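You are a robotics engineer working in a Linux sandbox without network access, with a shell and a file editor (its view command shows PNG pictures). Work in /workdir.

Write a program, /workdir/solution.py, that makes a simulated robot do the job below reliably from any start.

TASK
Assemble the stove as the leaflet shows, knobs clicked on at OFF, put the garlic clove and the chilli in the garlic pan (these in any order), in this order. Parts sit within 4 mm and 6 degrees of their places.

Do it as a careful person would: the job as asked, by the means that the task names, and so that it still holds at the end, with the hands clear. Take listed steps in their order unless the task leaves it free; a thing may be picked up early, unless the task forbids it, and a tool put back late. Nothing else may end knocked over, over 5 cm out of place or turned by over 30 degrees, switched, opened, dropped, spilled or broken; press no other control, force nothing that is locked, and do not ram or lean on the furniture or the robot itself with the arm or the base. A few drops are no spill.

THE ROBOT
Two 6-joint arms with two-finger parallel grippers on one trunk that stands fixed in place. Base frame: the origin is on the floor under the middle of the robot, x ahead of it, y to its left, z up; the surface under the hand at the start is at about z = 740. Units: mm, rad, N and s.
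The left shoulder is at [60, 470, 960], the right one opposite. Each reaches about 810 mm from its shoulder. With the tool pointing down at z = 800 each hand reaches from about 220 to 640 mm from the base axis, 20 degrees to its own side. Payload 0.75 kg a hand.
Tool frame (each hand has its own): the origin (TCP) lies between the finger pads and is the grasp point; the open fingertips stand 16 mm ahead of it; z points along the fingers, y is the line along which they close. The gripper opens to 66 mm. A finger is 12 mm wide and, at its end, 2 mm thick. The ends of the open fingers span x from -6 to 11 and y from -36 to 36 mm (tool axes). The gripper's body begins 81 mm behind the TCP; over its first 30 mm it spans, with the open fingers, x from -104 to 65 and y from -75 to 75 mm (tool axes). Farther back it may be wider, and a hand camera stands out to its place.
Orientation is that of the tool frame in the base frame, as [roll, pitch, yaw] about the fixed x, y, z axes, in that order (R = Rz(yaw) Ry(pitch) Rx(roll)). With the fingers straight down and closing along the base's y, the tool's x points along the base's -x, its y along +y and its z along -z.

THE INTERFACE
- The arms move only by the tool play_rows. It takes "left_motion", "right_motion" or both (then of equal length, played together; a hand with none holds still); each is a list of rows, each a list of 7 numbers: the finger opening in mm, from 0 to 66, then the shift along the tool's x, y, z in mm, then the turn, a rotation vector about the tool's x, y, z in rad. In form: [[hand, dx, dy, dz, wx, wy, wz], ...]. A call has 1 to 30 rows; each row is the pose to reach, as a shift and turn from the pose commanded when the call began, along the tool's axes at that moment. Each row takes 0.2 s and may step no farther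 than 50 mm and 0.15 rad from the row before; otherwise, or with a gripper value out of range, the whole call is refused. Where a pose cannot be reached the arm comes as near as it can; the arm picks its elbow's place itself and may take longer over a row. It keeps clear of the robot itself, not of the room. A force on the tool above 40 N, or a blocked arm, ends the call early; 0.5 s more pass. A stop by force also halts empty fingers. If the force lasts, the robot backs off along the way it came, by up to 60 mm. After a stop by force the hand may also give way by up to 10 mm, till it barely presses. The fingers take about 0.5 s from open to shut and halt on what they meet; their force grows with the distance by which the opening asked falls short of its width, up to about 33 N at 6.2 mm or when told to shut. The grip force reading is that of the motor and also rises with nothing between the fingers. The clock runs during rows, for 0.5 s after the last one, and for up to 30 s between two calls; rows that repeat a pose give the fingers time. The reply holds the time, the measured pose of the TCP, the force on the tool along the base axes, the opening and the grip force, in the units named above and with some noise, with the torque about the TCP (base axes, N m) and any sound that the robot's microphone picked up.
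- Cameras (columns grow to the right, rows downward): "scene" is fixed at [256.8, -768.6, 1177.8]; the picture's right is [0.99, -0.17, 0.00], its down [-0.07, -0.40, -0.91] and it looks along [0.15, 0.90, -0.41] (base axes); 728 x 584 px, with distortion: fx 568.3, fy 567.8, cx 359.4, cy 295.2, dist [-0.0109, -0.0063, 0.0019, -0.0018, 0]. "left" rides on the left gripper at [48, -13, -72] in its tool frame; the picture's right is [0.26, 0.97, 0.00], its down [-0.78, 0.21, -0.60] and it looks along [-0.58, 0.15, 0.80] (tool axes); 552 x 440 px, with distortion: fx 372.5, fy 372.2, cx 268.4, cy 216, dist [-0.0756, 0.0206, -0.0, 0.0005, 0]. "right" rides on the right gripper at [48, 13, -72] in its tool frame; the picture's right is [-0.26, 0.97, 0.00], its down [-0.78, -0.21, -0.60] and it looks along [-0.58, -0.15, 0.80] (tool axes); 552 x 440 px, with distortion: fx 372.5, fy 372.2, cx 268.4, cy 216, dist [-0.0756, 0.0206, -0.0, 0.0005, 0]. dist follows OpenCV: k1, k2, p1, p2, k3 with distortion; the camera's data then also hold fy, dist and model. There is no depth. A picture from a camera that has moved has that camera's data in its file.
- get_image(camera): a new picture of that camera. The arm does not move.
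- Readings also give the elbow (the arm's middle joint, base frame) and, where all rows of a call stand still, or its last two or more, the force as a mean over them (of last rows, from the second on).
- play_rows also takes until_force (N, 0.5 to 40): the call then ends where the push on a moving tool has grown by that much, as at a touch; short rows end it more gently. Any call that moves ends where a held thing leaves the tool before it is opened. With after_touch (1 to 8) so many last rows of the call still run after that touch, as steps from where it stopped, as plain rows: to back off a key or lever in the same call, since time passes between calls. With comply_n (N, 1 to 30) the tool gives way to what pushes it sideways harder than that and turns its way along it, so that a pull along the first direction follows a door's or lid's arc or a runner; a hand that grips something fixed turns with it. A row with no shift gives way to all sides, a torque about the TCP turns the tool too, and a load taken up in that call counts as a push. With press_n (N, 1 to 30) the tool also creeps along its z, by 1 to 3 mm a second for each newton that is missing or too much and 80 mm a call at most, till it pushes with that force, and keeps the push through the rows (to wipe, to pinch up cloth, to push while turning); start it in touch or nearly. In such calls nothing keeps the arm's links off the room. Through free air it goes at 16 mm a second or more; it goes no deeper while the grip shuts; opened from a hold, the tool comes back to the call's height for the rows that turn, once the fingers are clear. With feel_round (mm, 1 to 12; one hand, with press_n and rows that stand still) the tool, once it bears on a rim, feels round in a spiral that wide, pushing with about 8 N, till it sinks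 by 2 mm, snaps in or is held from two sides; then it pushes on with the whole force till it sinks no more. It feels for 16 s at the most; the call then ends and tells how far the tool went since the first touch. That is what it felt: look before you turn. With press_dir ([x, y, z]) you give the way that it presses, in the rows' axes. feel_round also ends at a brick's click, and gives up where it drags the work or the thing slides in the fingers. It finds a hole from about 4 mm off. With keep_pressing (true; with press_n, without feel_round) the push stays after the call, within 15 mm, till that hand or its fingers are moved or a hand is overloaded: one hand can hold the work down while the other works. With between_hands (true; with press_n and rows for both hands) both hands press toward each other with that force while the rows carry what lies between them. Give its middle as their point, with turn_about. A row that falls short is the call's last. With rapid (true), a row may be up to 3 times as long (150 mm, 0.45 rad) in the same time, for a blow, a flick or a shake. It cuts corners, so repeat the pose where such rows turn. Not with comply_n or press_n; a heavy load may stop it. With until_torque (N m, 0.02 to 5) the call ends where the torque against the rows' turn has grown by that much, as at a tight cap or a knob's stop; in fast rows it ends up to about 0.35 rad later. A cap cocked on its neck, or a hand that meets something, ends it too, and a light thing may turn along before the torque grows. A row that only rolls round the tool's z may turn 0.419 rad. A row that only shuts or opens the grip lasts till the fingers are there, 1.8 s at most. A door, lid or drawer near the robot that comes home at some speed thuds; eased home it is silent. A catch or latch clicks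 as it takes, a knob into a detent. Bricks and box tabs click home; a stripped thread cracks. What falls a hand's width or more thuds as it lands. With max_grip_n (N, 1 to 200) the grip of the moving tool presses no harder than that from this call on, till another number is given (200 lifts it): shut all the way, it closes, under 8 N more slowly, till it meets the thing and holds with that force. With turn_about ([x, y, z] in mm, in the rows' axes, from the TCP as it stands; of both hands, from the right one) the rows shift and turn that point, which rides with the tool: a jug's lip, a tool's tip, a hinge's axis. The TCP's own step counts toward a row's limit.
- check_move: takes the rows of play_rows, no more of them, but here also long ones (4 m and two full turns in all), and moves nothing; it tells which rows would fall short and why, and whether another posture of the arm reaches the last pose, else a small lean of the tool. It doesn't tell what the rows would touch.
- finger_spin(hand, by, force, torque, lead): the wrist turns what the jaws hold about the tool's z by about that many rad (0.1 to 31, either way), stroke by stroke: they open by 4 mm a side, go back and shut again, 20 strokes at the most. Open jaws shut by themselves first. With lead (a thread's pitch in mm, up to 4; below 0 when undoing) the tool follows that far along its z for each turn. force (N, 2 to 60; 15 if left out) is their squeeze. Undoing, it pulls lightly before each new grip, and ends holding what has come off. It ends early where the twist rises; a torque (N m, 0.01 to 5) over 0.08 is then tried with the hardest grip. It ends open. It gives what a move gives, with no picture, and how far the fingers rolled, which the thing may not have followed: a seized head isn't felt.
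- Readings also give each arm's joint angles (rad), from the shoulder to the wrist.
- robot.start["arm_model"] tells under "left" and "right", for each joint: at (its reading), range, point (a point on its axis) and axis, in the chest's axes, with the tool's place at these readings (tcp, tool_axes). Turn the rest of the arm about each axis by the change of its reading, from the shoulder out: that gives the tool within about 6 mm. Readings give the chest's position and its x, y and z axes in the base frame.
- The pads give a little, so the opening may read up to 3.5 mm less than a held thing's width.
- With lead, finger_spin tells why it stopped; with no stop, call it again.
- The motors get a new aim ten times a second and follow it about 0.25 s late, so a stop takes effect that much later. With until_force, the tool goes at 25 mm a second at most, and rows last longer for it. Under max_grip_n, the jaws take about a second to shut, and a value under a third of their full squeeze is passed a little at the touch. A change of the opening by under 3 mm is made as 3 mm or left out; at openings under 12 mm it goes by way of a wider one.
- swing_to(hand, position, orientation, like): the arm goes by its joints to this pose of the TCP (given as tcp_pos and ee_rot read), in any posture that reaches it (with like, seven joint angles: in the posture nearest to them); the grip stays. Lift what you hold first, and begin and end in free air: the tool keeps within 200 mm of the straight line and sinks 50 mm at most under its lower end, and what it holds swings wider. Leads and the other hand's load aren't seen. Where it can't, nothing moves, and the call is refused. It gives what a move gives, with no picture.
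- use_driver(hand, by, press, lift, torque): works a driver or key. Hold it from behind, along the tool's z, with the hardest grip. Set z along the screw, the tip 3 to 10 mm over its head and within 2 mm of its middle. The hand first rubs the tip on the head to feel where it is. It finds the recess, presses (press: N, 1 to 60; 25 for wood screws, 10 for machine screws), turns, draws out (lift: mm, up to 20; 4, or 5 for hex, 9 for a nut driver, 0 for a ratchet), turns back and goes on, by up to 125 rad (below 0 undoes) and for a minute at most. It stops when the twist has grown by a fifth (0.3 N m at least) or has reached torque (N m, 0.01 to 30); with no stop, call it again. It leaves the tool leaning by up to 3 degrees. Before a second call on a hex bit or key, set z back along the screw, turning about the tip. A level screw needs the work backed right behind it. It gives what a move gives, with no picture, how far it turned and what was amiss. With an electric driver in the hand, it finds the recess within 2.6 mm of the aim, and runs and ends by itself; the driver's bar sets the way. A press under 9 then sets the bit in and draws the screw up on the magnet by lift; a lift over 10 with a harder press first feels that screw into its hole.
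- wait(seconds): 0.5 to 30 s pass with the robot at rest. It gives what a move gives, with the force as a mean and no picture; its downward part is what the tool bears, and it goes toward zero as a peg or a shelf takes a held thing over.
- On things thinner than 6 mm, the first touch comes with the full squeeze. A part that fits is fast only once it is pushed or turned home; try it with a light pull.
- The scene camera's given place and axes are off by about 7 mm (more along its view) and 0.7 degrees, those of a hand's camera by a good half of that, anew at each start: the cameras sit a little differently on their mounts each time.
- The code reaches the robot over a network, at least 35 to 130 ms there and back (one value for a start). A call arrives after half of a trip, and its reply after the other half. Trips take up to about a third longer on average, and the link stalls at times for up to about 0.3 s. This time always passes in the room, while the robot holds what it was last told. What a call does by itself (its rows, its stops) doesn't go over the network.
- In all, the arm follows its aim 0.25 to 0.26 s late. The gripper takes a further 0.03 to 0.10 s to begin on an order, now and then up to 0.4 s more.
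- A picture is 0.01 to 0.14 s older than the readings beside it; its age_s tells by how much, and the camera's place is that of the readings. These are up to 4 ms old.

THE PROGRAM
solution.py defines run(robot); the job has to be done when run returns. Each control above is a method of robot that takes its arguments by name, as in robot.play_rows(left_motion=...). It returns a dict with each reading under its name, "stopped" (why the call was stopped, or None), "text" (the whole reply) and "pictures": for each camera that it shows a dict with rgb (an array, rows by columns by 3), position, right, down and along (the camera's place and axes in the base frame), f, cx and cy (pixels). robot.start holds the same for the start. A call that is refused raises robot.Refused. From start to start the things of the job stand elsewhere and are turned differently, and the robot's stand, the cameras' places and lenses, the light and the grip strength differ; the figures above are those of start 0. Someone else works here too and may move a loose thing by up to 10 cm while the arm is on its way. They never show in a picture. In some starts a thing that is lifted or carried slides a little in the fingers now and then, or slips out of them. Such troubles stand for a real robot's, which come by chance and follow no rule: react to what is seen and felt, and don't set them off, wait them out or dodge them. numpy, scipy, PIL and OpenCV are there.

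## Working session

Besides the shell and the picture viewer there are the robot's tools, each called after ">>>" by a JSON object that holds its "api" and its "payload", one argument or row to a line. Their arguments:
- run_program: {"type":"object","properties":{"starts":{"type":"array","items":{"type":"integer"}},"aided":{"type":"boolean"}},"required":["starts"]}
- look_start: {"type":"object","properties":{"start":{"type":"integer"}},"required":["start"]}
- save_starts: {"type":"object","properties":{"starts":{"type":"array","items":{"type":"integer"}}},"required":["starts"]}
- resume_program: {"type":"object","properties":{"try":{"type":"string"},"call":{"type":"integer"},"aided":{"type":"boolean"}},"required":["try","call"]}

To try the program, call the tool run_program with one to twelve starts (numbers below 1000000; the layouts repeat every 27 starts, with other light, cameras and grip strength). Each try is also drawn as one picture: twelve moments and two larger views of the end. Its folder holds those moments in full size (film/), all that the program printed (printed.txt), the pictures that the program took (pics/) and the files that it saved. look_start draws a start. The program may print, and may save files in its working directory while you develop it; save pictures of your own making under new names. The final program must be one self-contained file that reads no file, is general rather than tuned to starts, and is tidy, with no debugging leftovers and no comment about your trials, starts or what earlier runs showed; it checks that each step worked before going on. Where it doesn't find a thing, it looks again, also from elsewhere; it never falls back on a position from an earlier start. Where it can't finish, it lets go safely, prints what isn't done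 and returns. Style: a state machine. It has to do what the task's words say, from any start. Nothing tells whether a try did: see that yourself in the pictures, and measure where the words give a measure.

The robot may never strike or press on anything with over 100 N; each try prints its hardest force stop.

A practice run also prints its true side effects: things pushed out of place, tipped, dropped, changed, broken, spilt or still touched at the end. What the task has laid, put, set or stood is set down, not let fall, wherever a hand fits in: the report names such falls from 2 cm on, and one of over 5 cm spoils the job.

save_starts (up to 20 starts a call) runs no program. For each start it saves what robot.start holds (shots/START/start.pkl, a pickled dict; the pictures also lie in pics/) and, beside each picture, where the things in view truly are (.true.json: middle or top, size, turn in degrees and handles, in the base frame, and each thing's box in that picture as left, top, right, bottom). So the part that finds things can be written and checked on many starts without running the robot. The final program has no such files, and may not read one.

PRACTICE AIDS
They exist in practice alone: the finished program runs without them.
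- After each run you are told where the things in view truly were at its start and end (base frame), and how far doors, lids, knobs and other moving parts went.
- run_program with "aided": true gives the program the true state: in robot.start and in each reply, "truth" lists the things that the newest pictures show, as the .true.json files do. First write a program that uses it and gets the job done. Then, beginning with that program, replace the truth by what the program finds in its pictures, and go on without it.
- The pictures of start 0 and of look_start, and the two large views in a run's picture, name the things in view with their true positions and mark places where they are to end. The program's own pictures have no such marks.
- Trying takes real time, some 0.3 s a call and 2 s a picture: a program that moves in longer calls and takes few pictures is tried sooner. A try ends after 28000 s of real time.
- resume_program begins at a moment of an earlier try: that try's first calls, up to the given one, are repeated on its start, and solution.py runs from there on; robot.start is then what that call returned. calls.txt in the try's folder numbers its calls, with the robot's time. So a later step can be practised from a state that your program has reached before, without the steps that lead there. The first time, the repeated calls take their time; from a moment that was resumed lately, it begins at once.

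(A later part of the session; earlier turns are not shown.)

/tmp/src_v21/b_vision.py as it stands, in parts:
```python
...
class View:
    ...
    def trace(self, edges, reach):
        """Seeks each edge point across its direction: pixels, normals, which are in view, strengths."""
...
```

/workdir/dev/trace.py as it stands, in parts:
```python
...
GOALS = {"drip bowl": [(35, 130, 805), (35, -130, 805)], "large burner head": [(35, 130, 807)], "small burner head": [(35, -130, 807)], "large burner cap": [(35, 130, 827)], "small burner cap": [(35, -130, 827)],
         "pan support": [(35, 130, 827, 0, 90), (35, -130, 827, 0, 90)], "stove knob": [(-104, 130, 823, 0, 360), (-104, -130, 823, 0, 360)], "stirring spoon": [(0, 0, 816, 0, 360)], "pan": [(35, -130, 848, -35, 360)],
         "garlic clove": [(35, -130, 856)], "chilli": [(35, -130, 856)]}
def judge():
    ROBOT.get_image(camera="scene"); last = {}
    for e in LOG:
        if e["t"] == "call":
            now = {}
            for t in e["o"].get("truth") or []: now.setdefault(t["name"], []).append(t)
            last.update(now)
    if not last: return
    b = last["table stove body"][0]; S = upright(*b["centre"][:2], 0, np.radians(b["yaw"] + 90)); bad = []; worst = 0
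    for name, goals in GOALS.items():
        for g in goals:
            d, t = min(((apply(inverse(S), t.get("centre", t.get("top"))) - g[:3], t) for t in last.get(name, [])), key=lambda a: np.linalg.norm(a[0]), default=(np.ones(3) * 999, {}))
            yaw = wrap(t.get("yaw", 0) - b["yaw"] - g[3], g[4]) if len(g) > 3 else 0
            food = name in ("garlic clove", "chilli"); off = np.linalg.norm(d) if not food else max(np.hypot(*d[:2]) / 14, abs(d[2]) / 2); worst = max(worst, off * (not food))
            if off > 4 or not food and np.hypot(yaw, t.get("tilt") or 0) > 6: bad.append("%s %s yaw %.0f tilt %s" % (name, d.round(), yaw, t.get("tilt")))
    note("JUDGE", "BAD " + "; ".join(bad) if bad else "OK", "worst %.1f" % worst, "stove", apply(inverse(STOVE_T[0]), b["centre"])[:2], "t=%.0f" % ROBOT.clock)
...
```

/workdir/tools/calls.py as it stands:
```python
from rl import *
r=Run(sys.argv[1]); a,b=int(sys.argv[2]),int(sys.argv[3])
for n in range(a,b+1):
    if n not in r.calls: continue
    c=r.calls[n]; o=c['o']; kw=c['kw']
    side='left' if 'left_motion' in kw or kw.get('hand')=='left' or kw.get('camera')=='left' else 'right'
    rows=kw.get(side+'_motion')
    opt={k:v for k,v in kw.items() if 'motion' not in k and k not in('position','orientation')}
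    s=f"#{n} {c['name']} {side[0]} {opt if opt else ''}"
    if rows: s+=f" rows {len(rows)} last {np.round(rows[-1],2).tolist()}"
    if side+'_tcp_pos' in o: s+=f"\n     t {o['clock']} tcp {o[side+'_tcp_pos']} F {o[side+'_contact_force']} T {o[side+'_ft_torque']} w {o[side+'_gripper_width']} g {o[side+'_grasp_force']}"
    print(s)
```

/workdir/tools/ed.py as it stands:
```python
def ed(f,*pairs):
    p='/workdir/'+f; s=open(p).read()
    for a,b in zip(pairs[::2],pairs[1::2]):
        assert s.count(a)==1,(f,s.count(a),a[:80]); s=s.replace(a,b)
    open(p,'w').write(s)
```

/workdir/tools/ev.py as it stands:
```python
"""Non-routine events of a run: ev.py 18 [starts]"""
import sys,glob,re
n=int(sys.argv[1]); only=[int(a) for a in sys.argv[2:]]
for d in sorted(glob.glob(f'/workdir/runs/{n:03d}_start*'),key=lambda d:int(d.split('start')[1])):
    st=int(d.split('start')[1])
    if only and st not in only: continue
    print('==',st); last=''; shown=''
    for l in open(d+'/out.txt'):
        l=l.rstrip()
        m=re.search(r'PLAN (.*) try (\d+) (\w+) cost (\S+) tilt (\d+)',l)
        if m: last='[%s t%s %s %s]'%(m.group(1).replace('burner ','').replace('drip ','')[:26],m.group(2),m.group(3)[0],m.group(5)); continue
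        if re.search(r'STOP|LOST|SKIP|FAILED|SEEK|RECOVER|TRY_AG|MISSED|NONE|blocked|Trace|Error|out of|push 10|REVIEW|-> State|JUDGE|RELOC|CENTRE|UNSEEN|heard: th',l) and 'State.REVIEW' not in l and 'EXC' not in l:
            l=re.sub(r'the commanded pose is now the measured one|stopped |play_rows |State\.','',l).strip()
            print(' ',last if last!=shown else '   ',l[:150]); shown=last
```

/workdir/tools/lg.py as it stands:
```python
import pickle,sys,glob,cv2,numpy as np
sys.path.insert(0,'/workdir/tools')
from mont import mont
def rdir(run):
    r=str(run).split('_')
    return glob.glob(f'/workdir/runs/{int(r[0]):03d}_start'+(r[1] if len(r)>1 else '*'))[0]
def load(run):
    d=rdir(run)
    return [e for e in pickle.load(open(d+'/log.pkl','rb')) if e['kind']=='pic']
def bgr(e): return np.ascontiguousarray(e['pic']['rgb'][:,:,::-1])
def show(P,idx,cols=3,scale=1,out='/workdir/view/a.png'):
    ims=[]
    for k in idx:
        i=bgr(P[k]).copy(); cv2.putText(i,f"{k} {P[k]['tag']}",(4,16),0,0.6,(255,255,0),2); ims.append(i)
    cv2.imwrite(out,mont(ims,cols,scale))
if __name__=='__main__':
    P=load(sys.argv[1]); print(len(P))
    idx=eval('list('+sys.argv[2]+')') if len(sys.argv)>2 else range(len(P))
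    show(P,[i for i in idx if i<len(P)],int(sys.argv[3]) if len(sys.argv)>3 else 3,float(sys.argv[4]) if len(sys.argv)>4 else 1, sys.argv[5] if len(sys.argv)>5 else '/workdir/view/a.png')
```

```bash
cd /workdir/tools; python ev.py 21
```

```text
== 6
  [large head on its jet t1 l 8] #198 STOP ['in row 2 (left hand): the held thing left the tool; ']
      #198 blocked [ 0.5 -0.2 -1.2] [-1.7  0.1  2.6]
      #199 TRY_AGAIN CARRY (34.6 128.9 816.3|-0.0 0.2 60)
      #199 RECOVER CARRY (34.6 128.9 816.3|-0.0 0.2 60)
  [pan support over the small t1 l 0] #387 STOP ['in row 4 (left hand): the held thing left the tool; ']
      #387 blocked [ 92.1 449.3 -33.9] [-0.  -0.4 -2.5]
      #388 RECOVER SEEK (169.1 359.8 805.6|0.7 0.1 87)
      #391 SEEK PLAN (163.2 358.8 742.4|0.1 -0.0 88)
  [knob on the small burner's t2 l 0] #519 STOP ['the left tool went since the first touch: [-1.0, 1.5, -8.1]', 'in row 10 (left hand): it sank and bears again, or is held from two sides; 
      #520 push 10: (-0.0 -0.1 1.0|-0.8 1.4 0) [-0.1, -0.8, -1.1]
  [pan on the small burner t1 l 30] #598 RELOCATE False (361.6 243.1 0.0|0.0 0.0 6)
      CHECK FAILED PLAN 1.26
  [garlic clove in the pan t1 r 0] #641 load d[-0.3 -0.  -0.3] 0.58 UNSEEN slid (2.6 0.0 2.0|-0.4 0.3 0) at (-127.1 -184.2 833.8|0.5 -0.5 0) T(-126 -183 842|2 9) w 17.1
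  [garlic clove in the pan t2 l 0] #662 load d[0. 0. 0.] 0.69 UNSEEN slid (-0.2 0.0 -0.7|0.1 -0.3 -0) at (30.9 -109.1 873.9|-0.1 0.2 15) T(32 -108 883|0 19) w 18.0
  [chilli in the pan t1 r 0] #685 load d[-0.2  0.2 -0.2] 0.43 UNSEEN slid (1.2 0.0 -0.9|-0.5 -0.1 0) at (-125.5 -184.8 833.3|0.6 0.3 0) T(-125 -183 840|6 4) w 17.4
  [chilli in the pan t2 l 0] #705 load d[0. 0. 0.] 0.56 UNSEEN slid (0.4 0.0 -0.3|-0.1 0.5 -0) at (26.5 -149.8 873.6|-0.2 0.1 -30) T(27 -150 882|0 -30) w 18.3
      #714 REVIEW FINISH (24.6 -149.0 847.0|-0.0 0.0 -30)
      JUDGE OK worst 2.4 stove [0. 0.] t=1402
== 8
  [small cap on its head t1 l 17] #318 push 10: (0.7 0.2 0.9|-0.1 0.8 -0) [-0.1, -0.1, -1.2]
  [knob on the small burner's t2 l 0] #461 STOP ['the left tool went since the first touch: [-1.0, 0.7, -8.8]', 'heard: snap', 'in row 10 (left hand): it sank and bears again, or is held f
      #462 push 10: (-0.0 -0.2 -0.6|-1.2 1.5 0) [1.5, -1.2, -2.5]
  [chilli in the pan t1 r 9] #589  ['right hand out of reach, approached as far as the arm can: row 25 (row 25: the arm is stretched; short by 9.0 mm and 0.017 rad)']
      #589 blocked [ 104.8 -118.4  100. ] [-2.4 -2.1  0.3]
      #590 TRY_AGAIN CARRY (159.0 -481.9 763.4|0.2 0.2 2)
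      #590 RECOVER CARRY (159.0 -481.9 763.4|0.2 0.2 2)
      #593 load d[-0.1 -0.2  0. ] 0.54 UNSEEN slid (-0.4 0.0 -1.0|-0.2 0.2 -0) at (-120.1 -183.3 839.9|-0.0 -0.8 30) T(-120 -182 848|1 33) w 17.7
  [chilli in the pan t2 l 9] #617 load d[0. 0. 0.] 0.65 UNSEEN slid (2.0 -0.0 1.3|-0.2 0.0 -0) at (53.2 -141.5 871.2|0.2 0.3 60) T(53 -142 879|36 61) w 16.8
      #627 REVIEW FINISH (52.6 -139.7 846.5|0.0 0.0 60)
      JUDGE BAD stove knob [  -1. -260.    0.] yaw 0 tilt 0 worst 260.4 stove [0. 0.] t=1263
== 28
  [bowl in the large well t2 l 44] #123 load d[-0.  -0.3 -0.4] 0.49 UNSEEN slid (9.3 9.4 -26.4|-16.0 -15.6 -2) at (34.8 131.7 852.5|-0.6 -22.3 43) T(33 138 836|43 -30) w 8.1
      #125 blocked [ 1.  12.7  1.7] [-3.7 12.8 10.8]
      #126 TRY_AGAIN CARRY (34.8 131.7 852.5|-0.6 -22.3 43)
      #126 RECOVER CARRY (34.8 131.7 852.5|-0.6 -22.3 43)
      #128 load d[-0.  -0.4 -0.3] 0.44 UNSEEN slid (9.3 9.4 -26.4|-16.0 -15.6 -2) at (38.3 131.8 854.1|-0.9 -22.3 43) T(33 133 842|38 -33) w 8.1
      #129 blocked [ 2.6 10.8  1.5] [1.1 8.6 7.8]
      #130 TRY_AGAIN CARRY (38.3 131.8 854.1|-0.9 -22.3 43)
      #130 RECOVER CARRY (38.3 131.8 854.1|-0.9 -22.3 43)
      #132 load d[-0.  -0.4 -0.3] 0.42 UNSEEN slid (9.3 9.4 -26.4|-16.0 -15.6 -2) at (38.6 132.2 853.7|-0.7 -22.2 43) T(33 133 841|38 -34) w 8.1
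      #133 blocked [ 2.4 11.7  0.4] [ 1.5 11.2  8.4]
      #134 TRY_AGAIN CARRY (38.6 132.2 853.7|-0.7 -22.2 43)
      #134 RECOVER CARRY (38.6 132.2 853.7|-0.7 -22.2 43)
      #136 STOP ['in row 11 (left hand): the held thing left the tool; ']
      #136 blocked [-8.8 -3.7 -4.3] [ 0.5 -0.7  1.6]
      #137 RECOVER SEEK (-131.7 -204.3 839.8|-11.8 -18.9 11)
      #140 SEEK PLAN None
  [bowl in the large well t4 l 44] #195 PLAN -> SURVEY drip bowl in the small well
      #217 PLAN -> SURVEY drip bowl in the small well
      #239 PLAN -> SURVEY drip bowl in the small well
      #261 PLAN -> SURVEY drip bowl in the small well
      #283 PLAN -> SURVEY drip bowl in the small well
  [bowl in the small well t6 r 44] #308 track d[0. 0. 0.] NONE 0.59 (311.1 -707.3 743.9|-0.1 0.1 0) T(36 132 805|0 92)
      #309 SEEK PLAN None
      #317 PLAN -> SURVEY drip bowl in the small well
      #338 PLAN -> SURVEY drip bowl in the small well
  [bowl in the small well t9 r 47] #369 grasp PLAN w 17.9 0.1 MISSED
  [bowl in the small well t10 r 45] #377 grasp PLAN w 17.9 0.1 MISSED
      #377 PLAN -> FINISH drip bowl in the small well
      JUDGE BAD drip bowl [  1. 262.   0.] yaw 0 tilt 0; large burner head [ -91. -447.  -41.] yaw 0 tilt 0; small burner head [ 257. -328.  -41.] yaw 0 til
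== 38
  [bowl in the large well t2 l 44] #139 RELOCATE False (440.0 249.5 0.0|0.0 0.0 0)
      CHECK FAILED CENTRE 3.00
      #147 CENTRE CHECK (35.0 130.0 792.2|0.0 0.0 0)
  [large head on its jet t1 l 0] #196 STOP ['in row 5 (left hand): the held thing left the tool; ']
      #196 blocked [-0.7  0.4 -2. ] [-0.6  1.3 -2.8]
      #197 RECOVER SEEK (-93.1 -305.8 762.7|0.1 -0.1 -0)
      #200 SEEK PLAN (-95.5 -305.7 744.2|0.1 -0.2 0)
  [small cap on its head t1 l 17] #345 push 10: (0.0 0.6 0.9|-0.7 0.7 -1) [-0.9, 0.3, -0.4]
  [knob on the small burner's t2 l 0] #479 STOP ['the left tool went since the first touch: [-0.7, 0.5, -7.5]', 'in row 10 (left hand): it sank and bears again, or is held from two sides; 
      #480 push 10: (0.5 0.7 0.7|-1.3 1.7 -0) [-0.4, 0.0, -0.3]
  [pan on the small burner t1 l 30] #554 RELOCATE False (440.0 249.5 0.0|0.0 0.0 0)
      CHECK FAILED PLAN 3.43
  [chilli in the pan t1 r 17] #635 load d[ 0.6 -0.1  0.7] 0.36 UNSEEN slid (-1.1 0.0 0.6|0.1 -0.2 -0) at (-119.3 -185.0 831.9|0.4 0.1 15) T(-117 -185 839|1 22) w 17.8
  [chilli in the pan t2 l 9] #654 load d[0. 0. 0.] 0.44 UNSEEN slid (1.1 0.0 0.6|-0.1 0.2 -0) at (25.0 -150.3 872.0|0.2 0.2 -30) T(28 -150 880|0 -29) w 18.2
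      #664 REVIEW FINISH (24.3 -149.5 847.0|0.0 -0.0 -29)
      JUDGE BAD stove knob [   0. -261.    0.] yaw 0 tilt 0 worst 260.8 stove [0. 0.] t=1362
== 41
  [small head on its jet t2 l 0] #230 STOP ['the left tool went since the first touch: [-0.8, 0.2, -6.0]', 'in row 10 (left hand): it sank and bears again, or is held from two sides; 
      #231 push 10: (0.7 -1.3 0.5|-1.0 0.9 0) [-1.8, 1.3, -1.3]
  [small cap on its head t1 l 17] #307 push 10: (-3.1 0.6 1.5|-1.6 1.2 1) [-0.4, 0.3, -2.0]
  [knob on the large burner's t2 l 0] #389 STOP ['in row 11 (left hand): the held thing left the tool; ']
      #389 blocked [  48.4 -211.4   32.8] [-1.   0.3  0.3]
      #390 RECOVER SEEK (-55.3 -82.4 877.8|0.0 -0.1 30)
      #393 SEEK PLAN None
  [knob on the large burner's t4 l 0] #448 PLAN -> SURVEY knob on the small burner's spindle
      #470 PLAN -> SURVEY knob on the small burner's spindle
      #493 PLAN -> SURVEY knob on the small burner's spindle
      #515 PLAN -> SEEK knob on the small burner's spindle
      #516 SEEK PLAN None
      #524 PLAN -> SURVEY knob on the small burner's spindle
      #545 PLAN -> SEEK knob on the small burner's spindle
      #546 SEEK PLAN None
      #554 PLAN -> SURVEY knob on the small burner's spindle
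      #575 PLAN -> SURVEY knob on the small burner's spindle
      #598 PLAN -> SURVEY knob on the small burner's spindle
      #620 PLAN -> SURVEY knob on the small burner's spindle
      #642 PLAN -> FINISH knob on the small burner's spindle
      JUDGE BAD stove knob [ 4. 37.  0.] yaw 59 tilt 129; stirring spoon [ 176. -554.  -59.] yaw -2 tilt 0; pan [ 271.  150. -104.] yaw 32 tilt None; garlic
== 43
  [bowl in the large well t2 l 44] #139 RELOCATE False (405.7 235.3 0.0|0.0 0.0 0)
      CHECK FAILED CENTRE 2.57
      #147 CENTRE CHECK (35.0 130.0 792.2|0.0 0.0 0)
  [small head on its jet t1 r 9] #221 STOP ['in row 6 (right hand): the held thing left the tool; ']
      #221 blocked [ 308.1 -282.3    2.2] [1.8 1.1 0.4]
      #222 RECOVER SEEK (205.9 -476.6 836.2|-0.2 -0.1 0)
      #225 SEEK PLAN (203.8 -477.3 744.9|-0.1 -0.1 -0)
  [knob on the large burner's t2 l 0] #437 STOP ['in row 12 (left hand): the held thing left the tool; ']
      #437 blocked [  47.7 -186.5   33.8] [-2.4  2.6 -0.3]
      #438 RECOVER SEEK (-56.2 -56.8 878.8|-0.1 0.3 27)
      #441 SEEK PLAN (-87.1 -94.5 809.9|-0.0 0.1 -53)
  [knob on the small burner's t2 l 0] #504 STOP ['the left tool went since the first touch: [-1.1, 1.0, -8.9]', 'in row 10 (left hand): it sank and bears again, or is held from two sides; 
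      #505 push 10: (0.3 0.0 0.7|-0.5 0.7 0) [-1.2, 1.4, 0.7]
  [pan on the small burner t1 l 29] #586 RELOCATE False (405.7 235.3 0.0|0.0 0.0 0)
      CHECK FAILED PLAN 1.79
  [pan on the small burner t2 l 29] #622 RELOCATE False (405.7 235.3 0.0|0.0 0.0 0)
      CHECK FAILED PLAN 1.50
  [garlic clove in the pan t2 l 0] #681 load d[0. 0. 0.] 0.69 UNSEEN slid (-0.4 0.0 0.5|-0.1 -0.0 -0) at (30.4 -108.3 870.3|-0.1 -0.0 15) T(31 -107 879|0 19) w 18.0
  [chilli in the pan t1 r 0] #709 load d[-0.1 -0.1  0.1] 0.61 UNSEEN slid (-1.0 0.0 -1.0|0.1 0.4 0) at (-120.3 -183.1 839.9|-0.3 -0.5 0) T(-120 -182 848|1 0) w 18.0
  [chilli in the pan t2 l 0] #728 load d[0. 0. 0.] 0.48 UNSEEN slid (-0.2 0.0 0.7|0.0 0.3 0) at (22.9 -148.0 870.7|-0.1 0.1 -30) T(25 -147 877|54 -29) w 16.3
      #737 REVIEW FINISH (24.3 -148.0 846.9|0.0 0.0 -28)
      JUDGE OK worst 2.7 stove [0. 0.] t=1471
```

```bash
cd /workdir/tools; python - <<'E'
from ed import ed
ed('dev/trace.py','''            last.update(now)
''','''            for name, ts in now.items():
                c = lambda t: np.array(t.get("centre", t.get("top")))
                old = sorted(last.get(name, []), key=lambda o: -min(np.linalg.norm(c(o) - c(t)) for t in ts))
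                last[name] = (ts + old)[:max(len(ts), len(GOALS.get(name, [0])))]
''')
E
cd /workdir/runs; grep -l "held thing left" */out.txt | while read f; do echo "== $f"; grep -E "PLAN .* try|held thing left|SEEK|RECOVER" $f | grep -B1 -A2 "held thing left" | cut -c1-170 | grep -v "^--" | sed -e 's/play_rows STOP//' -e 's/the commanded pose.*//' -e 's/cost.*from/from/'; done | grep -v "^== 020" | head -120
```

```text
== 011_start0/out.txt
#75 RECOVER CARRY (-108.7 -208.3 838.7|-0.1 0.3 60)
  #79  ['stopped in row 3 (right hand): the held thing left the tool; 
#80 RECOVER SEEK (-106.8 -211.2 791.5|0.4 1.9 59)
#82 SEEK PLAN None
== 011_start18/out.txt
#58 t=137 PLAN drip bowl in the large well try 1 right from (167.1 -383.3 745.0|0.1 0.2 -0) to (-112.0 -203.0 810.0|0.0 0.0 60)
  #70  ['stopped in row 3 (right hand): the held thing left the tool; 
#71 RECOVER SEEK (-114.1 -202.6 815.0|-0.0 0.2 60)
#73 SEEK PLAN None
== 014_start18/out.txt
#138 t=307 PLAN pan support over the large burner try 1 left from (228.0 369.7 742.7|0.0 0.2 81) to (35.0 130.0 810.0|0.0 0.0 90)
  #147  ['stopped in row 7 (left hand): the held thing left the tool; 
#148 RECOVER SEEK (225.8 370.6 832.8|0.5 0.2 81)
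#150 SEEK PLAN (218.0 370.2 742.5|0.1 0.2 82)
== 017_start0/out.txt
#90 t=247 PLAN drip bowl in the large well try 1 right from (20.7 -363.6 743.5|-0.2 -0.0 -0) to (-122.0 -203.0 810.0|0.0 0.0 30)
  #99  ['stopped in row 10 (right hand): the held thing left the tool; 
#100 RECOVER SEEK (12.2 -350.8 868.9|1.2 7.4 2)
#102 SEEK PLAN None
== 017_start18/out.txt
#146 t=334 PLAN drip bowl in the small well try 1 right from (168.9 -384.6 745.0|-0.1 0.3 0) to (35.0 -130.0 792.2|0.0 0.0 90)
  #157  ['stopped in row 8 (right hand): the held thing left the tool; 
#158 RECOVER SEEK (161.0 -393.7 849.0|6.7 -15.5 -12)
#160 SEEK PLAN (126.8 -386.4 744.2|0.0 -0.4 0)
#307 t=635 PLAN large burner cap on its head try 2 left from (-100.9 -194.2 810.0|0.0 0.0 15) to (35.0 130.0 821.8|0.0 0.0 60)
  #320  ['heard: thud', 'stopped in row 9 (left hand): the held thing left the tool; 
#321 RECOVER SEEK (-10.0 -109.4 855.4|0.1 -0.6 30)
#323 SEEK PLAN None
== 018_start3/out.txt
#225 t=483 PLAN large burner head on its jet try 1 left from (-84.3 -327.6 744.1|-0.2 -0.1 -0) to (35.0 130.0 784.6|0.0 0.0 -60)
  #233  ['stopped in row 9 (left hand): the held thing left the tool; 
#234 RECOVER SEEK (-80.9 -322.5 841.4|-0.5 -0.7 -2)
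#242 SEEK PLAN None
== 018_start6/out.txt
#563 t=1091 PLAN pan on the small burner try 1 left from (276.4 -4.9 739.1|-0.2 0.0 -95) to (35.0 -130.0 844.0|0.0 0.0 -125)
  #570  ['stopped in row 9 (left hand): the held thing left the tool; 
#571 RECOVER SEEK (273.6 -3.2 853.0|1.6 -4.8 -95)
#578 SEEK PLAN (265.9 7.2 740.9|-0.2 -0.5 -93)
== 018_start9/out.txt
#333 t=632 PLAN large burner cap on its head try 2 left from (-102.2 -194.5 810.0|0.0 0.0 -135) to (35.0 130.0 821.8|0.0 0.0 -105)
  #341  ['stopped in row 5 (left hand): the held thing left the tool; 
#342 RECOVER SEEK (-102.6 -192.4 827.1|0.3 -0.9 -135)
#349 SEEK PLAN (-105.9 -192.7 809.8|-0.1 -0.1 -0)
== 021_start28/out.txt
#134 RECOVER CARRY (38.6 132.2 853.7|-0.7 -22.2 43)
  #136  ['stopped in row 11 (left hand): the held thing left the tool; 
#137 RECOVER SEEK (-131.7 -204.3 839.8|-11.8 -18.9 11)
#140 SEEK PLAN None
== 021_start38/out.txt
#187 t=443 PLAN large burner head on its jet try 1 left from (-92.1 -305.9 744.4|0.2 -0.2 0) to (35.0 130.0 784.6|0.0 0.0 60)
  #196  ['stopped in row 5 (left hand): the held thing left the tool; 
#197 RECOVER SEEK (-93.1 -305.8 762.7|0.1 -0.1 -0)
#200 SEEK PLAN (-95.5 -305.7 744.2|0.1 -0.2 0)
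== 021_start41/out.txt
#380 t=775 PLAN knob on the large burner's spindle try 2 left from (-101.8 -198.0 810.0|0.0 0.0 45) to (-104.0 130.0 811.0|0.0 0.0 0)
  #389  ['stopped in row 11 (left hand): the held thing left the tool; 
#390 RECOVER SEEK (-55.3 -82.4 877.8|0.0 -0.1 30)
#393 SEEK PLAN None
== 021_start43/out.txt
#211 t=490 PLAN small burner head on its jet try 1 right from (207.9 -477.6 744.3|-0.1 -0.0 -0) to (-102.0 -195.0 810.0|0.0 0.0 45)
  #221  ['stopped in row 6 (right hand): the held thing left the tool; 
#222 RECOVER SEEK (205.9 -476.6 836.2|-0.2 -0.1 0)
#225 SEEK PLAN (203.8 -477.3 744.9|-0.1 -0.1 -0)
#429 t=862 PLAN knob on the large burner's spindle try 2 left from (-100.2 -199.1 810.0|0.0 0.0 45) to (-104.0 130.0 811.0|0.0 0.0 0)
  #437  ['stopped in row 12 (left hand): the held thing left the tool; 
#438 RECOVER SEEK (-56.2 -56.8 878.8|-0.1 0.3 27)
#441 SEEK PLAN (-87.1 -94.5 809.9|-0.0 0.1 -53)
== 021_start6/out.txt
#170 t=423 PLAN large burner head on its jet try 1 left from (-106.7 -328.9 743.7|-0.1 -0.1 -0) to (35.0 130.0 784.6|0.0 0.0 60)
  #198  ['stopped in row 2 (left hand): the held thing left the tool; 
#199 RECOVER CARRY (34.6 128.9 816.3|-0.0 0.2 60)
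#219 t=496 PLAN small burner head on its jet try 1 right from (227.6 -499.6 743.5|-0.1 -0.1 -0) to (-102.0 -195.0 810.0|0.0 0.0 45)
#379 t=766 PLAN pan support over the small burner try 1 left from (173.3 361.1 742.4|-0.0 -0.0 87) to (35.0 -130.0 810.0|0.0 0.0 0)
  #387  ['stopped in row 4 (left hand): the held thing left the tool; 
#388 RECOVER SEEK (169.1 359.8 805.6|0.7 0.1 87)
#391 SEEK PLAN (163.2 358.8 742.4|0.1 -0.0 88)
```

```bash
cd /workdir/runs; sed -n 1,200p 021_start28/out.txt | grep -n "" | sed -n 4,48p | cut -c1-220
```

```text
4:SURVEY [] large burner head 1.00 (-57.1 -316.0 743.8|-0.1 -0.0 -0); drip bowl 0.97 (72.3 -352.7 743.1|-0.2 -0.1 -0); large burner cap 0.97 (56.1 -471.3 744.4|0.2 -0.1 0); stove knob 1.00 (-46.4 -471.1 744.6|-0.3 -0.1 2
5:#85 t=262 PLAN drip bowl in the large well try 1 right cost 4.6 tilt 47 from (72.3 -352.7 743.1|-0.2 -0.1 -0) to (-122.0 -203.0 810.0|0.0 0.0 15)
6:   #88 track d[-0.6  0.2  0.1] 0.97 (70.8 -353.3 744.3|0.2 -0.3 0) was (1.6 0.6 -1.2|-0.2 -0.1 -0) T(72 -353 757|0 -86)
7:   #92 grasp CARRY w 10.4 33.0 (1.6 0.7 0.6|-0.2 -0.3 -0)
8:   #96 load d[-0.2  0.2  0.2] 0.85  slid (10.2 -12.1 -21.6|-16.0 13.4 4) at (-123.9 -207.7 845.8|-18.8 9.1 20) T(-128 -204 856|21 -70) w 6.7
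9:     #97 bring 42: (-6.1 2.9 42.4|0.2 0.2 0) [0.9, 0.7, 1.3]
10:     #101 bring 24: (-2.1 2.6 25.5|-0.2 -0.3 -0) [-1.4, -0.5, 4.9]
11:     #104 bring 7: (0.4 0.4 7.9|0.0 -0.1 -0) [0.2, -1.3, 1.8]
12:     #106 bring 4: (0.4 0.6 4.2|-0.0 0.1 -0) [-2.1, -0.5, 5.1]
13:     #107 bring 0: (0.5 1.1 1.8|0.0 -0.1 -0) [1.2, 0.3, 8.6]
14:     #108 bring -3: (0.7 1.5 1.2|0.2 -0.2 -0) [-3.3, -3.3, 10.6]
15:#110 t=310 PLAN drip bowl in the large well try 2 left cost 2.8 tilt 44 from (-121.3 -201.5 810.0|0.0 0.0 15) to (35.0 130.0 792.2|0.0 0.0 45)
16:   #113 track d[-0.4 -0.1 -0.2] 0.90 (-121.7 -202.4 811.2|0.0 0.1 15) was (0.4 0.9 -1.2|0.0 0.0 0) T(-121 -204 823|0 -69)
17:   #119 grasp CARRY w 10.1 33.0 (-0.4 0.0 -0.3|0.2 -0.2 0)
18:   #123 load d[-0.  -0.3 -0.4] 0.49 UNSEEN slid (9.3 9.4 -26.4|-16.0 -15.6 -2) at (34.8 131.7 852.5|-0.6 -22.3 43) T(33 138 836|43 -30) w 8.1
19:  #125 blocked [ 1.  12.7  1.7] [-3.7 12.8 10.8]
20:#125 bring EXC Stopped()
21:#126 TRY_AGAIN CARRY (34.8 131.7 852.5|-0.6 -22.3 43)
22:#126 RECOVER CARRY (34.8 131.7 852.5|-0.6 -22.3 43)
23:   #128 load d[-0.  -0.4 -0.3] 0.44 UNSEEN slid (9.3 9.4 -26.4|-16.0 -15.6 -2) at (38.3 131.8 854.1|-0.9 -22.3 43) T(33 133 842|38 -33) w 8.1
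24:  #129 blocked [ 2.6 10.8  1.5] [1.1 8.6 7.8]
25:#129 bring EXC Stopped()
26:#130 TRY_AGAIN CARRY (38.3 131.8 854.1|-0.9 -22.3 43)
27:#130 RECOVER CARRY (38.3 131.8 854.1|-0.9 -22.3 43)
28:   #132 load d[-0.  -0.4 -0.3] 0.42 UNSEEN slid (9.3 9.4 -26.4|-16.0 -15.6 -2) at (38.6 132.2 853.7|-0.7 -22.2 43) T(33 133 841|38 -34) w 8.1
29:  #133 blocked [ 2.4 11.7  0.4] [ 1.5 11.2  8.4]
30:#133 bring EXC Stopped()
31:#134 TRY_AGAIN CARRY (38.6 132.2 853.7|-0.7 -22.2 43)
32:#134 RECOVER CARRY (38.6 132.2 853.7|-0.7 -22.2 43)
33:  #136 play_rows STOP ['stopped in row 11 (left hand): the held thing left the tool; the commanded pose is now the measured one']
34:  #136 blocked [-8.8 -3.7 -4.3] [ 0.5 -0.7  1.6]
35:#136 travel EXC Stopped()
36:#137 RECOVER SEEK (-131.7 -204.3 839.8|-11.8 -18.9 11)
37:#140 SEEK PLAN None
38:#148 t=396 PLAN drip bowl in the large well try 3 right cost 4.5 tilt 47 from (242.6 -341.9 743.0|-0.1 -0.1 -0) to (-122.0 -203.0 810.0|0.0 0.0 135)
39:   #150 track d[0. 0. 0.] 0.94 (241.5 -342.8 744.6|-0.3 -0.0 -0) was (1.1 0.9 -1.6|-0.1 -0.1 0) T(243 -341 757|0 -86)
40:   #153 grasp CARRY w 10.4 32.9 (0.1 0.2 -0.0|0.3 0.1 0)
41:   #158 load d[0. 0. 0.] 0.77  slid (-20.0 6.7 -27.6|25.2 -7.5 3) at (-119.4 -212.9 840.9|-12.5 23.2 138) T(-125 -206 849|27 47) w 7.8
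42:     #159 bring 43: (-4.0 6.0 43.4|0.0 -0.3 0) [1.3, 0.9, 1.5]
43:     #163 bring 25: (-0.2 3.0 26.7|0.0 -0.2 -0) [-1.6, -1.1, 5.2]
44:     #164 bring 7: (0.7 0.8 7.5|-0.1 -0.1 -0) [0.8, -0.3, 5.5]
45:     #165 bring 4: (0.1 0.3 5.2|0.5 -0.1 -0) [-0.9, -1.7, 6.0]
46:     #166 bring 0: (1.3 0.5 2.6|0.4 -0.1 -0) [-1.1, -3.4, 8.6]
47:#168 t=442 PLAN drip bowl in the large well try 4 left cost 2.8 tilt 44 from (-120.7 -202.5 810.0|0.0 0.0 135) to (35.0 130.0 792.2|0.0 0.0 -180)
48:   #171 track d[0. 0. 0.] 0.92 (-123.9 -201.8 810.8|0.2 0.2 135) was (3.1 -0.7 -0.8|0.0 0.0 -0) T(-123 -203 823|0 48)
```

```bash
cd /workdir/tools; cat marks.py rl.py core.py t43.py | head -120; python calls.py 21_28 118 141 | cut -c1-200; python t43.py 21_28 "drip bowl" 118 142 | cut -c1-200
```

```text
from rl import *
def kind(name): return next(k for k in globals().values() if isinstance(k,Kind) and k.name==name)
if __name__=='__main__':
    r=Run(sys.argv[1]); ns=[int(a) for a in sys.argv[2:]]
    ims=[]
    for e in r.log:
        if e['t']=='mark' and e['n'] in ns:
            ns.remove(e['n']); v=r.view(e['n']); ims.append(label(overlay(v,kind(e['kind']).edges,e['pose'],flip=False),f"{e['n']} {e['tag']}"))
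    for n in ns:
        v=r.view(n); ims.append(label(v.rgb[...,::-1].astype(np.uint8),n))
    c=2 if len(ims)<=4 else 3
    while len(ims)%c: ims.append(np.zeros_like(ims[0]))
    im=np.vstack([np.hstack(ims[i:i+c]) for i in range(0,len(ims),c)])
    cv2.imwrite('/workdir/view/m.png',im)
from core import *
import json
from lg import rdir
class Run:
    def __init__(s,name):
        s.dir=rdir(name); s.log=pickle.load(open(s.dir+'/log.pkl','rb')); s.start=int(s.dir.split('start')[1])
        s.calls={e['n']:e for e in s.log if e['t']=='call'}
        s.views={}
        for e in s.log:
            if e['t']=='view': s.views[(e['n'],e['side'])]=e
        from lay import truth
        s.t0=truth(s.start%27); b=s.t0['table stove body'][0]; s.S=upright(b[0],b[1],0,np.radians(b[3]+90))
    def pic(s,n,side):
        if n==0: f=f'{s.dir}/pics/000_{side}'
        else:
            fs=sorted((x for x in glob.glob(s.dir+'/pics/*.png') if not x.split('/')[-1].startswith('000_')),key=lambda x:int(x.split('/')[-1].split('_')[0])); ns=[k for k in sorted(s.calls) if s.calls[k]['name']=='get_image']
            f=fs[ns.index(n)][:-4]; assert f.endswith(side)
        p=json.load(open(f+'.json')); p['rgb']=cv2.imread(f+'.png')[...,::-1].copy(); return p
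    def view(s,n,side=None):
        side=side or s.calls[n]['kw']['camera']; e=s.views[(n,side)]; tool=e['pose']@inverse(e['mount'])
        v=View(s.pic(n,side),e['pose']).without(apply(tool,h) for h in finger_pair(FINGER_HULL,e['width'])); v.tool=tool; v.e=e; v.n=n; return v
    def truth(s,n=None):
        out=[]
        for t in s.calls[n]['o'].get('truth',[]):
            if 'centre' in t: out.append((t['name'],apply(inverse(s.S),t['centre']),np.radians(t.get('yaw',0))-heading(s.S),t))
        return out
def label(im,t):
    im=np.ascontiguousarray(im); cv2.putText(im,str(t),(4,14),0,0.5,(0,0,0),3); cv2.putText(im,str(t),(4,14),0,0.5,(255,255,0),1); return im
class Fake:
    def __init__(s,st): s.start=pickle.load(open(f'/workdir/shots/{st%27}/start.pkl','rb'))
def recal(r,side,verbose=False):
    a=Arm(Fake(r.start),side); ks=[k for k,s in sorted(r.views) if s==side and not r.views[(k,s)].get('tag')]
    if side=='left': ks=ks[:10]
    shots=[(r.pic(k,side),r.views[(k,side)]['joints']) for k in ks]
    a.calibration.origin=r.views[(ks[-1],side)]['foot']; a.calibration.adopt(a.calibration.errors); n=calibrate(a,shots); a.ks=ks; a.shots=shots
    return a
def survey(name):
    import os
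    r=Run(name); f=f'/workdir/view/cal_{name}.pkl'
    if not os.path.exists(f): pickle.dump({s:(lambda c:(c.origin,c.errors))(recal(r,s).calibration) for s in ('left','right')},open(f,'wb'))
    C=pickle.load(open(f,'rb')); out=[]
    for (n,side),e in sorted(r.views.items()):
        if e.get('tag'):
            a=Arm(Fake(r.start),side); a.calibration.origin=C[side][0]; a.calibration.adopt(C[side][1]); v=a.view(r.pic(n,side),e['joints']); v.n=n; v.side=side; out.append(v)
    return r,out
def tr(r):
    return [(k,apply(inverse(r.S),p[:3]),np.radians(p[3])-heading(r.S)) for k,l in r.t0.items() for p in l]
import glob,pickle,sys
for _f in sorted(glob.glob('/workdir/src/[a-y]_*.py')): exec(compile(open(_f).read(),_f,'exec'))
np.set_printoptions(precision=2, suppress=True, linewidth=200)
sys.path.insert(0,'/workdir/tools')
from mont import mont
def given(pic):
    T=shift(*pic['position']); T[:3,:3]=Rotation.from_matrix(np.array([pic['right'],pic['down'],pic['along']]).T).as_matrix(); return T
def camT(c):
    T=shift(*c.p); T[:3,:3]=c.R; return T
def overlay(v,edges,T,size=None,pad=10,reach=2,flip=True):
    E=edges.at(T).seen_from(v.pose[:3,3]); px,n,seen,found=v.trace(E,reach); uv=v.project(E.points); good=(found>0)&(np.linalg.norm(px-uv,axis=1)<1.2)
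    im=v.rgb[...,::-1].astype(np.uint8).copy(); im[v.clear<0.5]=im[v.clear<0.5]//2+np.uint8([50,0,0]); lo=np.zeros(2); k=1
    if size and seen.any():
        lo=uv[seen].min(0)-pad; k=size/(uv[seen].max(0)+pad-lo).max()
        im=cv2.warpAffine(im,np.array([[k,0,-lo[0]*k],[0,k,-lo[1]*k]]),(size,size),flags=cv2.INTER_CUBIC)
    for p,g in zip((uv[seen]-lo)*k,good[seen]): cv2.circle(im,tuple(p.round().astype(int).tolist()),1,(0,255,0) if g else (255,0,255),-1)
    return np.ascontiguousarray(im[::-1,::-1]) if flip else im
from rl import *
r=Run(sys.argv[1]); name=sys.argv[2]; last=None
for n in sorted(r.calls):
    if n<int(sys.argv[3]) or n>int(sys.argv[4]): continue
    ts=[t for t in r.calls[n]['o'].get('truth',[]) or [] if t['name']==name]
    s=['%s y%s t%s %s'%(apply(inverse(r.S),t.get('centre',t.get('top'))).round(0),t['yaw'],t.get('tilt'),t.get('foot_top_z')) for t in ts]
    if s and s!=last: print(n,s); last=s
#118 play_rows l  rows 2 last [18.0, 3.09, 2.58, 1.17, -0.0, 0.01, -0.01]
     t 324.3 tcp [327.9, 50.5, 842.3] F [-0.1, 1.3, 0.7] T [0.02, -0.04, 0.02] w 17.9 g 0.1
#119 play_rows l {'max_grip_n': 200.0} rows 4 last [0.0, -2.34, -2.85, -5.36, 0.0, -0.01, 0.01]
     t 325.7 tcp [327.0, 49.3, 844.1] F [1.4, -1.1, 1.9] T [-0.32, 0.2, -0.08] w 10.1 g 33.0
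#120 play_rows l  rows 5 last [0.0, -2.44, -23.13, -19.04, 0.01, -0.01, 0.01]
     t 327.3 tcp [326.6, 49.8, 862.8] F [0.0, 0.2, -3.6] T [-0.04, -0.06, 0.0] w 8.4 g 33.1
#121 play_rows l  rows 30 last [0.0, 52.44, 210.86, -286.91, -0.02, -0.37, -0.37]
     t 334.0 tcp [464.3, 376.4, 918.1] F [0.7, -0.1, 2.0] T [0.06, 0.1, -0.04] w 8.1 g 32.7
#122 play_rows l  rows 2 last [0.0, -0.11, 7.05, 6.49, -0.0, -0.0, -0.0]
     t 335.2 tcp [465.4, 377.0, 909.7] F [0.4, 0.2, 2.3] T [-0.03, 0.11, -0.06] w 8.1 g 33.0
#123 get_image l {'camera': 'left'}
#124 play_rows l  rows 3 last [0.0, 0.31, 10.22, 13.54, -0.0, 0.0, 0.0]
     t 340.5 tcp [467.1, 387.3, 896.3] F [-2.2, 7.0, 8.7] T [-0.13, 0.13, -0.2] w 8.4 g 33.2
#125 play_rows l  rows 2 last [0.0, 0.48, -1.73, 4.6, 0.0, 0.0, -0.0]
     t 341.5 tcp [467.4, 388.3, 894.3] F [-3.1, 13.0, 10.8] T [-0.05, 0.12, -0.27] w 8.4 g 32.7
#126 play_rows l  rows 6 last [0.0, -6.55, -15.38, -36.47, -0.02, -0.04, 0.02]
     t 343.3 tcp [466.5, 383.6, 913.6] F [-0.4, -0.1, -3.7] T [-0.03, -0.11, 0.03] w 8.1 g 33.0
#127 play_rows l  rows 6 last [0.0, 8.05, 2.32, 25.17, 0.02, 0.05, -0.01]
     t 345.1 tcp [467.8, 376.7, 911.6] F [1.9, 4.0, 6.8] T [-0.14, 0.14, -0.04] w 8.1 g 32.9
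#128 get_image l {'camera': 'left'}
#129 play_rows l  rows 3 last [0.0, 1.1, 11.61, 11.3, -0.0, 0.01, -0.0]
     t 350.9 tcp [468.9, 386.4, 895.7] F [1.5, 8.5, 7.8] T [-0.17, 0.04, -0.05] w 8.4 g 33.0
#130 play_rows l  rows 5 last [0.0, -8.24, -17.08, -35.76, -0.01, -0.05, 0.01]
     t 352.6 tcp [466.7, 382.7, 914.5] F [-0.4, -1.4, -3.8] T [0.0, -0.09, 0.06] w 8.1 g 33.2
#131 play_rows l  rows 8 last [0.0, 9.45, 5.2, 25.32, 0.01, 0.05, -0.01]
     t 354.8 tcp [468.2, 377.3, 911.1] F [3.4, 5.8, 6.2] T [-0.1, 0.15, -0.08] w 8.1 g 32.7
#132 get_image l {'camera': 'left'}
#133 play_rows l  rows 3 last [0.0, 1.3, 11.42, 11.58, -0.0, 0.01, 0.0]
     t 360.4 tcp [468.7, 387.3, 894.2] F [2.0, 11.1, 8.4] T [0.01, 0.11, -0.09] w 8.4 g 32.0
#134 play_rows l  rows 5 last [0.0, -8.89, -16.0, -36.35, -0.01, -0.05, 0.01]
     t 362.0 tcp [467.5, 382.0, 913.6] F [0.8, 1.3, -4.0] T [0.0, -0.09, 0.0] w 8.1 g 33.3
#135 play_rows l  rows 30 last [0.0, 158.6, -319.62, 178.82, 0.03, 0.45, 0.36]
     t 368.8 tcp [309.4, 36.1, 1018.5] F [-4.5, 4.4, -1.9] T [0.1, -0.12, -0.11] w 8.1 g 33.0
#136 play_rows l  rows 11 last [0.0, 1.52, 94.95, 84.89, -0.01, 0.0, -0.02]
     t 371.5 tcp [309.8, 36.5, 897.7] F [0.5, -0.7, 1.6] T [0.05, 0.01, -0.05] w 0.0 g 25.5
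#137 swing_to l {'hand': 'left'}
     t 372.3 tcp [306.7, 33.9, 897.1] F [1.8, -2.8, -0.9] T [0.05, 0.02, 0.0] w 0.0 g 25.2
#138 play_rows l {'max_grip_n': 200.0} rows 4 last [18.0, -2.75, 0.36, -2.95, -0.0, -0.01, 0.0]
     t 373.8 tcp [306.2, 34.0, 897.3] F [-1.5, 1.8, 0.3] T [-0.04, 0.08, 0.01] w 17.9 g 0.1
#139 play_rows l  rows 8 last [18.0, -3.62, -7.47, -53.5, 0.0, -0.01, 0.01]
     t 376.0 tcp [326.0, 60.6, 931.5] F [-1.2, 0.1, -3.4] T [-0.07, -0.04, 0.02] w 17.9 g 0.1
#140 play_rows l  rows 13 last [18.0, 197.89, 202.45, -229.6, -0.76, -0.26, -0.58]
     t 379.2 tcp [327.5, 420.0, 951.3] F [4.1, -0.6, -1.0] T [-0.03, -0.05, -0.04] w 17.9 g 0.1
#141 play_rows r  rows 18 last [66.0, 115.56, 410.68, -76.15, 0.04, 0.24, -0.46]
     t 383.4 tcp [220.7, -16.3, 1034.0] F [-2.7, -5.9, -1.8] T [0.01, -0.01, 0.07] w 65.5 g 0.0
118 ['[ 243. -341.  757.] y-90.0 t0 [744.0, 771.0]', '[-121. -204.  823.] y-73.0 t0 [810.0, 837.0]']
119 ['[ 243. -341.  757.] y-90.0 t0 [744.0, 771.0]', '[-121. -205.  824.] y-73.0 t0 [810.0, 838.0]']
120 ['[ 243. -341.  757.] y-90.0 t0 [744.0, 771.0]', '[-119. -203.  831.] y-71.0 t10 [799.0, 863.0]']
121 ['[ 243. -341.  757.] y-90.0 t0 [744.0, 771.0]', '[ 33. 137. 844.] y-34.0 t43 [761.0, 927.0]']
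122 ['[ 243. -341.  757.] y-90.0 t0 [744.0, 771.0]', '[ 33. 138. 836.] y-34.0 t43 [753.0, 919.0]']
124 ['[ 243. -341.  757.] y-90.0 t0 [744.0, 771.0]', '[ 32. 142. 829.] y-37.0 t36 [755.0, 903.0]']
125 ['[ 243. -341.  757.] y-90.0 t0 [744.0, 771.0]', '[ 32. 142. 828.] y-38.0 t35 [756.0, 900.0]']
126 ['[ 243. -341.  757.] y-90.0 t0 [744.0, 771.0]', '[ 32. 141. 843.] y-36.0 t39 [764.0, 921.0]']
127 ['[ 243. -341.  757.] y-90.0 t0 [744.0, 771.0]', '[ 33. 133. 842.] y-37.0 t38 [764.0, 919.0]']
129 ['[ 243. -341.  757.] y-90.0 t0 [744.0, 771.0]', '[ 33. 137. 834.] y-40.0 t31 [767.0, 900.0]']
130 ['[ 243. -341.  757.] y-90.0 t0 [744.0, 771.0]', '[ 30. 140. 843.] y-38.0 t40 [763.0, 922.0]']
131 ['[ 243. -341.  757.] y-90.0 t0 [744.0, 771.0]', '[ 33. 133. 841.] y-38.0 t38 [764.0, 918.0]']
133 ['[ 243. -341.  757.] y-90.0 t0 [744.0, 771.0]', '[ 33. 137. 833.] y-40.0 t30 [768.0, 898.0]']
134 ['[ 243. -341.  757.] y-90.0 t0 [744.0, 771.0]', '[ 30. 139. 842.] y-38.0 t40 [763.0, 921.0]']
135 ['[ 243. -341.  757.] y-90.0 t0 [744.0, 771.0]', '[-132. -202.  945.] y-69.0 t41 [864.0, 1026.0]']
136 ['[ 243. -341.  757.] y-90.0 t0 [744.0, 771.0]', '[-210. -242.  717.] y-95.0 t66 [634.0, 800.0]']
137 ['[ 243. -341.  757.] y-90.0 t0 [744.0, 771.0]', '[   9. -203.   51.] y-7.0 t21 [6.0, 96.0]']
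138 ['[ 243. -341.  757.] y-90.0 t0 [744.0, 771.0]', '[ -69. -193.   13.] y-73.0 t0 [0.0, 27.0]']
```

```bash
cd /workdir/runs; for s in 38 43; do echo == $s; awk '/PLAN drip bowl in the large well try 2/,/PLAN drip bowl in the small well/' 021_start$s/out.txt | cut -c1-170; done; cd ../tools; python t43.py 21_38 "drip bowl" 122 149 | cut -c50-200;  python t43.py 21_43 "drip bowl" 122 149 | cut -c50-200
```

```text
== 38
#108 t=302 PLAN drip bowl in the large well try 2 left cost 2.4 tilt 44 from (-121.9 -202.3 810.0|0.0 0.0 30) to (35.0 130.0 792.2|0.0 0.0 75)
   #111 track d[ 0.3  0.  -0.4] 0.92 (-121.6 -202.2 810.8|0.4 0.1 30) was (-0.3 -0.1 -0.8|0.0 0.0 -0) T(-120 -203 823|0 -61)
   #116 grasp CARRY w 10.2 33.6 (-0.5 0.9 -0.5|-0.0 -0.3 -0)
   #120 load d[ 0.  -0.1 -0.6] 0.86  slid (15.1 0.3 -23.4|-20.9 1.8 -0) at (35.2 132.6 854.0|-7.6 -20.3 74) T(33 128 866|23 -16) w 7.2
     #121 bring 68: (-3.1 -10.3 68.0|-0.0 -0.0 -0) [0.1, 1.0, 2.1]
     #122 bring 50: (-3.3 -9.8 49.5|0.1 0.0 -0) [0.2, 0.3, 2.7]
     #127 bring 33: (-0.1 -4.9 33.0|-0.2 0.1 0) [0.5, -0.4, 0.0]
   #128 load d[-0.  -0.  -0.8] 0.96  slid (9.8 1.0 -13.6|-12.9 2.5 -1) at (36.0 131.2 810.9|-4.6 -12.1 75) T(34 129 823|13 -16) w 7.8
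     #130 bring 30: (-1.4 -3.1 30.0|-0.0 0.0 0) [-4.9, -2.8, 1.7]
     #131 bring 16: (1.1 -1.8 17.1|-0.1 0.2 0) [-4.8, -2.8, 4.4]
     #132 bring 14: (0.9 -1.6 14.3|-0.2 0.3 0) [-1.2, -1.1, 4.9]
   #136 track d[-0.2  0.2 -0. ] 0.86 (37.6 139.5 797.8|-0.1 -0.8 -0) was (-1.7 -11.1 -5.6|0.0 0.0 75) T(37 139 810|4 -15)
   #138 track d[-0.2 -0.1 -0.2] 0.88 (37.6 139.6 798.0|-0.6 -2.2 -0) was (-0.0 -0.1 -0.2|-0.1 -0.8 0) T(37 139 810|4 -15)
#139 RELOCATE False (440.0 249.5 0.0|0.0 0.0 0)
   CHECK FAILED CENTRE 3.00
#147 CENTRE CHECK (35.0 130.0 792.2|0.0 0.0 0)
   #155 track d[-0.2  0.3 -0. ] 0.92 (35.7 130.6 793.0|0.4 -0.0 0) was (-0.7 -0.6 -0.8|0.0 0.0 -0) T(35 131 805|0 -17)
   CHECK done 0.29
#155 t=385 PLAN drip bowl in the small well try 1 right cost 3.4 tilt 47 from (205.8 -347.4 743.7|0.1 0.0 -0) to (35.0 -130.0 792.2|0.0 0.0 15)
== 43
#108 t=305 PLAN drip bowl in the large well try 2 left cost 2.5 tilt 44 from (-121.1 -201.6 810.0|0.0 0.0 30) to (35.0 130.0 792.2|0.0 0.0 75)
   #111 track d[-0.  -0.  -0.1] 0.90 (-121.2 -203.1 811.1|0.1 0.1 30) was (0.0 1.5 -1.1|0.0 0.0 0) T(-123 -203 823|0 -63)
   #117 grasp CARRY w 10.6 33.2 (-0.2 0.4 -0.2|0.3 -0.3 0)
   #120 load d[-0.4 -0.6 -0.4] 0.70  slid (14.8 -1.4 -32.4|-26.7 2.5 1) at (39.2 133.6 846.4|-9.8 -25.4 76) T(38 131 860|27 -19) w 7.5
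     #121 bring 67: (-5.1 -14.6 65.5|0.2 -0.1 -0) [-1.7, 0.7, 0.9]
     #122 bring 49: (-3.0 -10.0 49.9|-0.2 -0.1 -0) [-1.5, -1.3, 1.6]
     #127 bring 33: (-1.2 -5.4 33.7|0.1 0.2 0) [-4.5, -1.5, 3.0]
   #128 load d[-0.4 -0.5 -0.4] 0.87  slid (8.8 -0.8 -17.6|-14.0 3.7 -0) at (37.1 135.7 811.2|-5.3 -12.9 75) T(36 133 825|14 -19) w 7.5
     #130 bring 30: (-0.4 -3.4 30.4|0.0 0.1 0) [-4.1, -0.4, 2.9]
     #131 bring 16: (-1.2 -2.4 17.7|0.1 0.3 -0) [-3.7, -1.1, 3.4]
     #132 bring 14: (-0.8 -2.0 15.0|0.1 0.3 -0) [-0.3, 0.1, 5.4]
   #136 track d[0.2 0.1 0.1] 0.91 (36.7 138.3 796.6|-0.3 -0.7 -0) was (-2.4 -10.3 -4.4|0.0 0.0 75) T(37 137 809|3 -18)
   #138 track d[-0.   0.1  0. ] 0.89 (36.8 138.2 796.9|-0.3 -1.8 -0) was (-0.1 0.1 -0.4|-0.3 -0.7 -0) T(37 137 809|3 -18)
#139 RELOCATE False (405.7 235.3 0.0|0.0 0.0 0)
   CHECK FAILED CENTRE 2.57
#147 CENTRE CHECK (35.0 130.0 792.2|0.0 0.0 0)
   #153 track d[-0.1  0.2  0. ] 0.92 (36.1 130.7 792.9|0.3 -0.0 0) was (-1.1 -0.7 -0.7|0.0 0.0 -0) T(36 130 805|0 -19)
   CHECK done 0.40
#153 t=392 PLAN drip bowl in the small well try 1 right cost 3.3 tilt 47 from (168.3 -357.5 744.6|-0.2 0.1 0) to (35.0 -130.0 792.2|0.0 0.0 30)
]', '[ 33. 126. 832.] y-16.0 t20 [792.0, 871.0]']
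]', '[ 32. 126. 824.] y-17.0 t14 [791.0, 857.0]']
]', '[ 33. 127. 824.] y-17.0 t14 [791.0, 857.0]']
]', '[ 33. 127. 823.] y-17.0 t14 [791.0, 856.0]']
]', '[ 35. 129. 823.] y-17.0 t14 [790.0, 856.0]']
]', '[ 34. 129. 823.] y-17.0 t13 [791.0, 855.0]']
]', '[ 34. 129. 823.] y-17.0 t13 [791.0, 856.0]']
]', '[ 34. 129. 822.] y-16.0 t12 [792.0, 852.0]']
]', '[ 34. 129. 821.] y-16.0 t12 [792.0, 851.0]']
]', '[ 35. 130. 815.] y-17.0 t7 [792.0, 837.0]']
]', '[ 35. 130. 813.] y-17.0 t6 [791.0, 835.0]']
]', '[ 35. 130. 810.] y-16.0 t4 [791.0, 829.0]']
]', '[ 37. 139. 810.] y-16.0 t4 [791.0, 830.0]']
]', '[ 35. 131. 833.] y-18.0 t21 [793.0, 874.0]']
]', '[ 36. 132. 826.] y-18.0 t15 [792.0, 860.0]']
]', '[ 36. 133. 825.] y-18.0 t15 [792.0, 858.0]']
]', '[ 36. 133. 825.] y-18.0 t15 [792.0, 857.0]']
]', '[ 36. 133. 825.] y-18.0 t14 [792.0, 857.0]']
]', '[ 36. 133. 822.] y-17.0 t13 [792.0, 853.0]']
]', '[ 36. 130. 822.] y-18.0 t13 [792.0, 853.0]']
]', '[ 36. 129. 816.] y-18.0 t8 [791.0, 841.0]']
]', '[ 36. 129. 814.] y-18.0 t7 [791.0, 838.0]']
]', '[ 36. 131. 811.] y-17.0 t4 [791.0, 831.0]']
]', '[ 37. 137. 809.] y-17.0 t3 [792.0, 827.0]']
```

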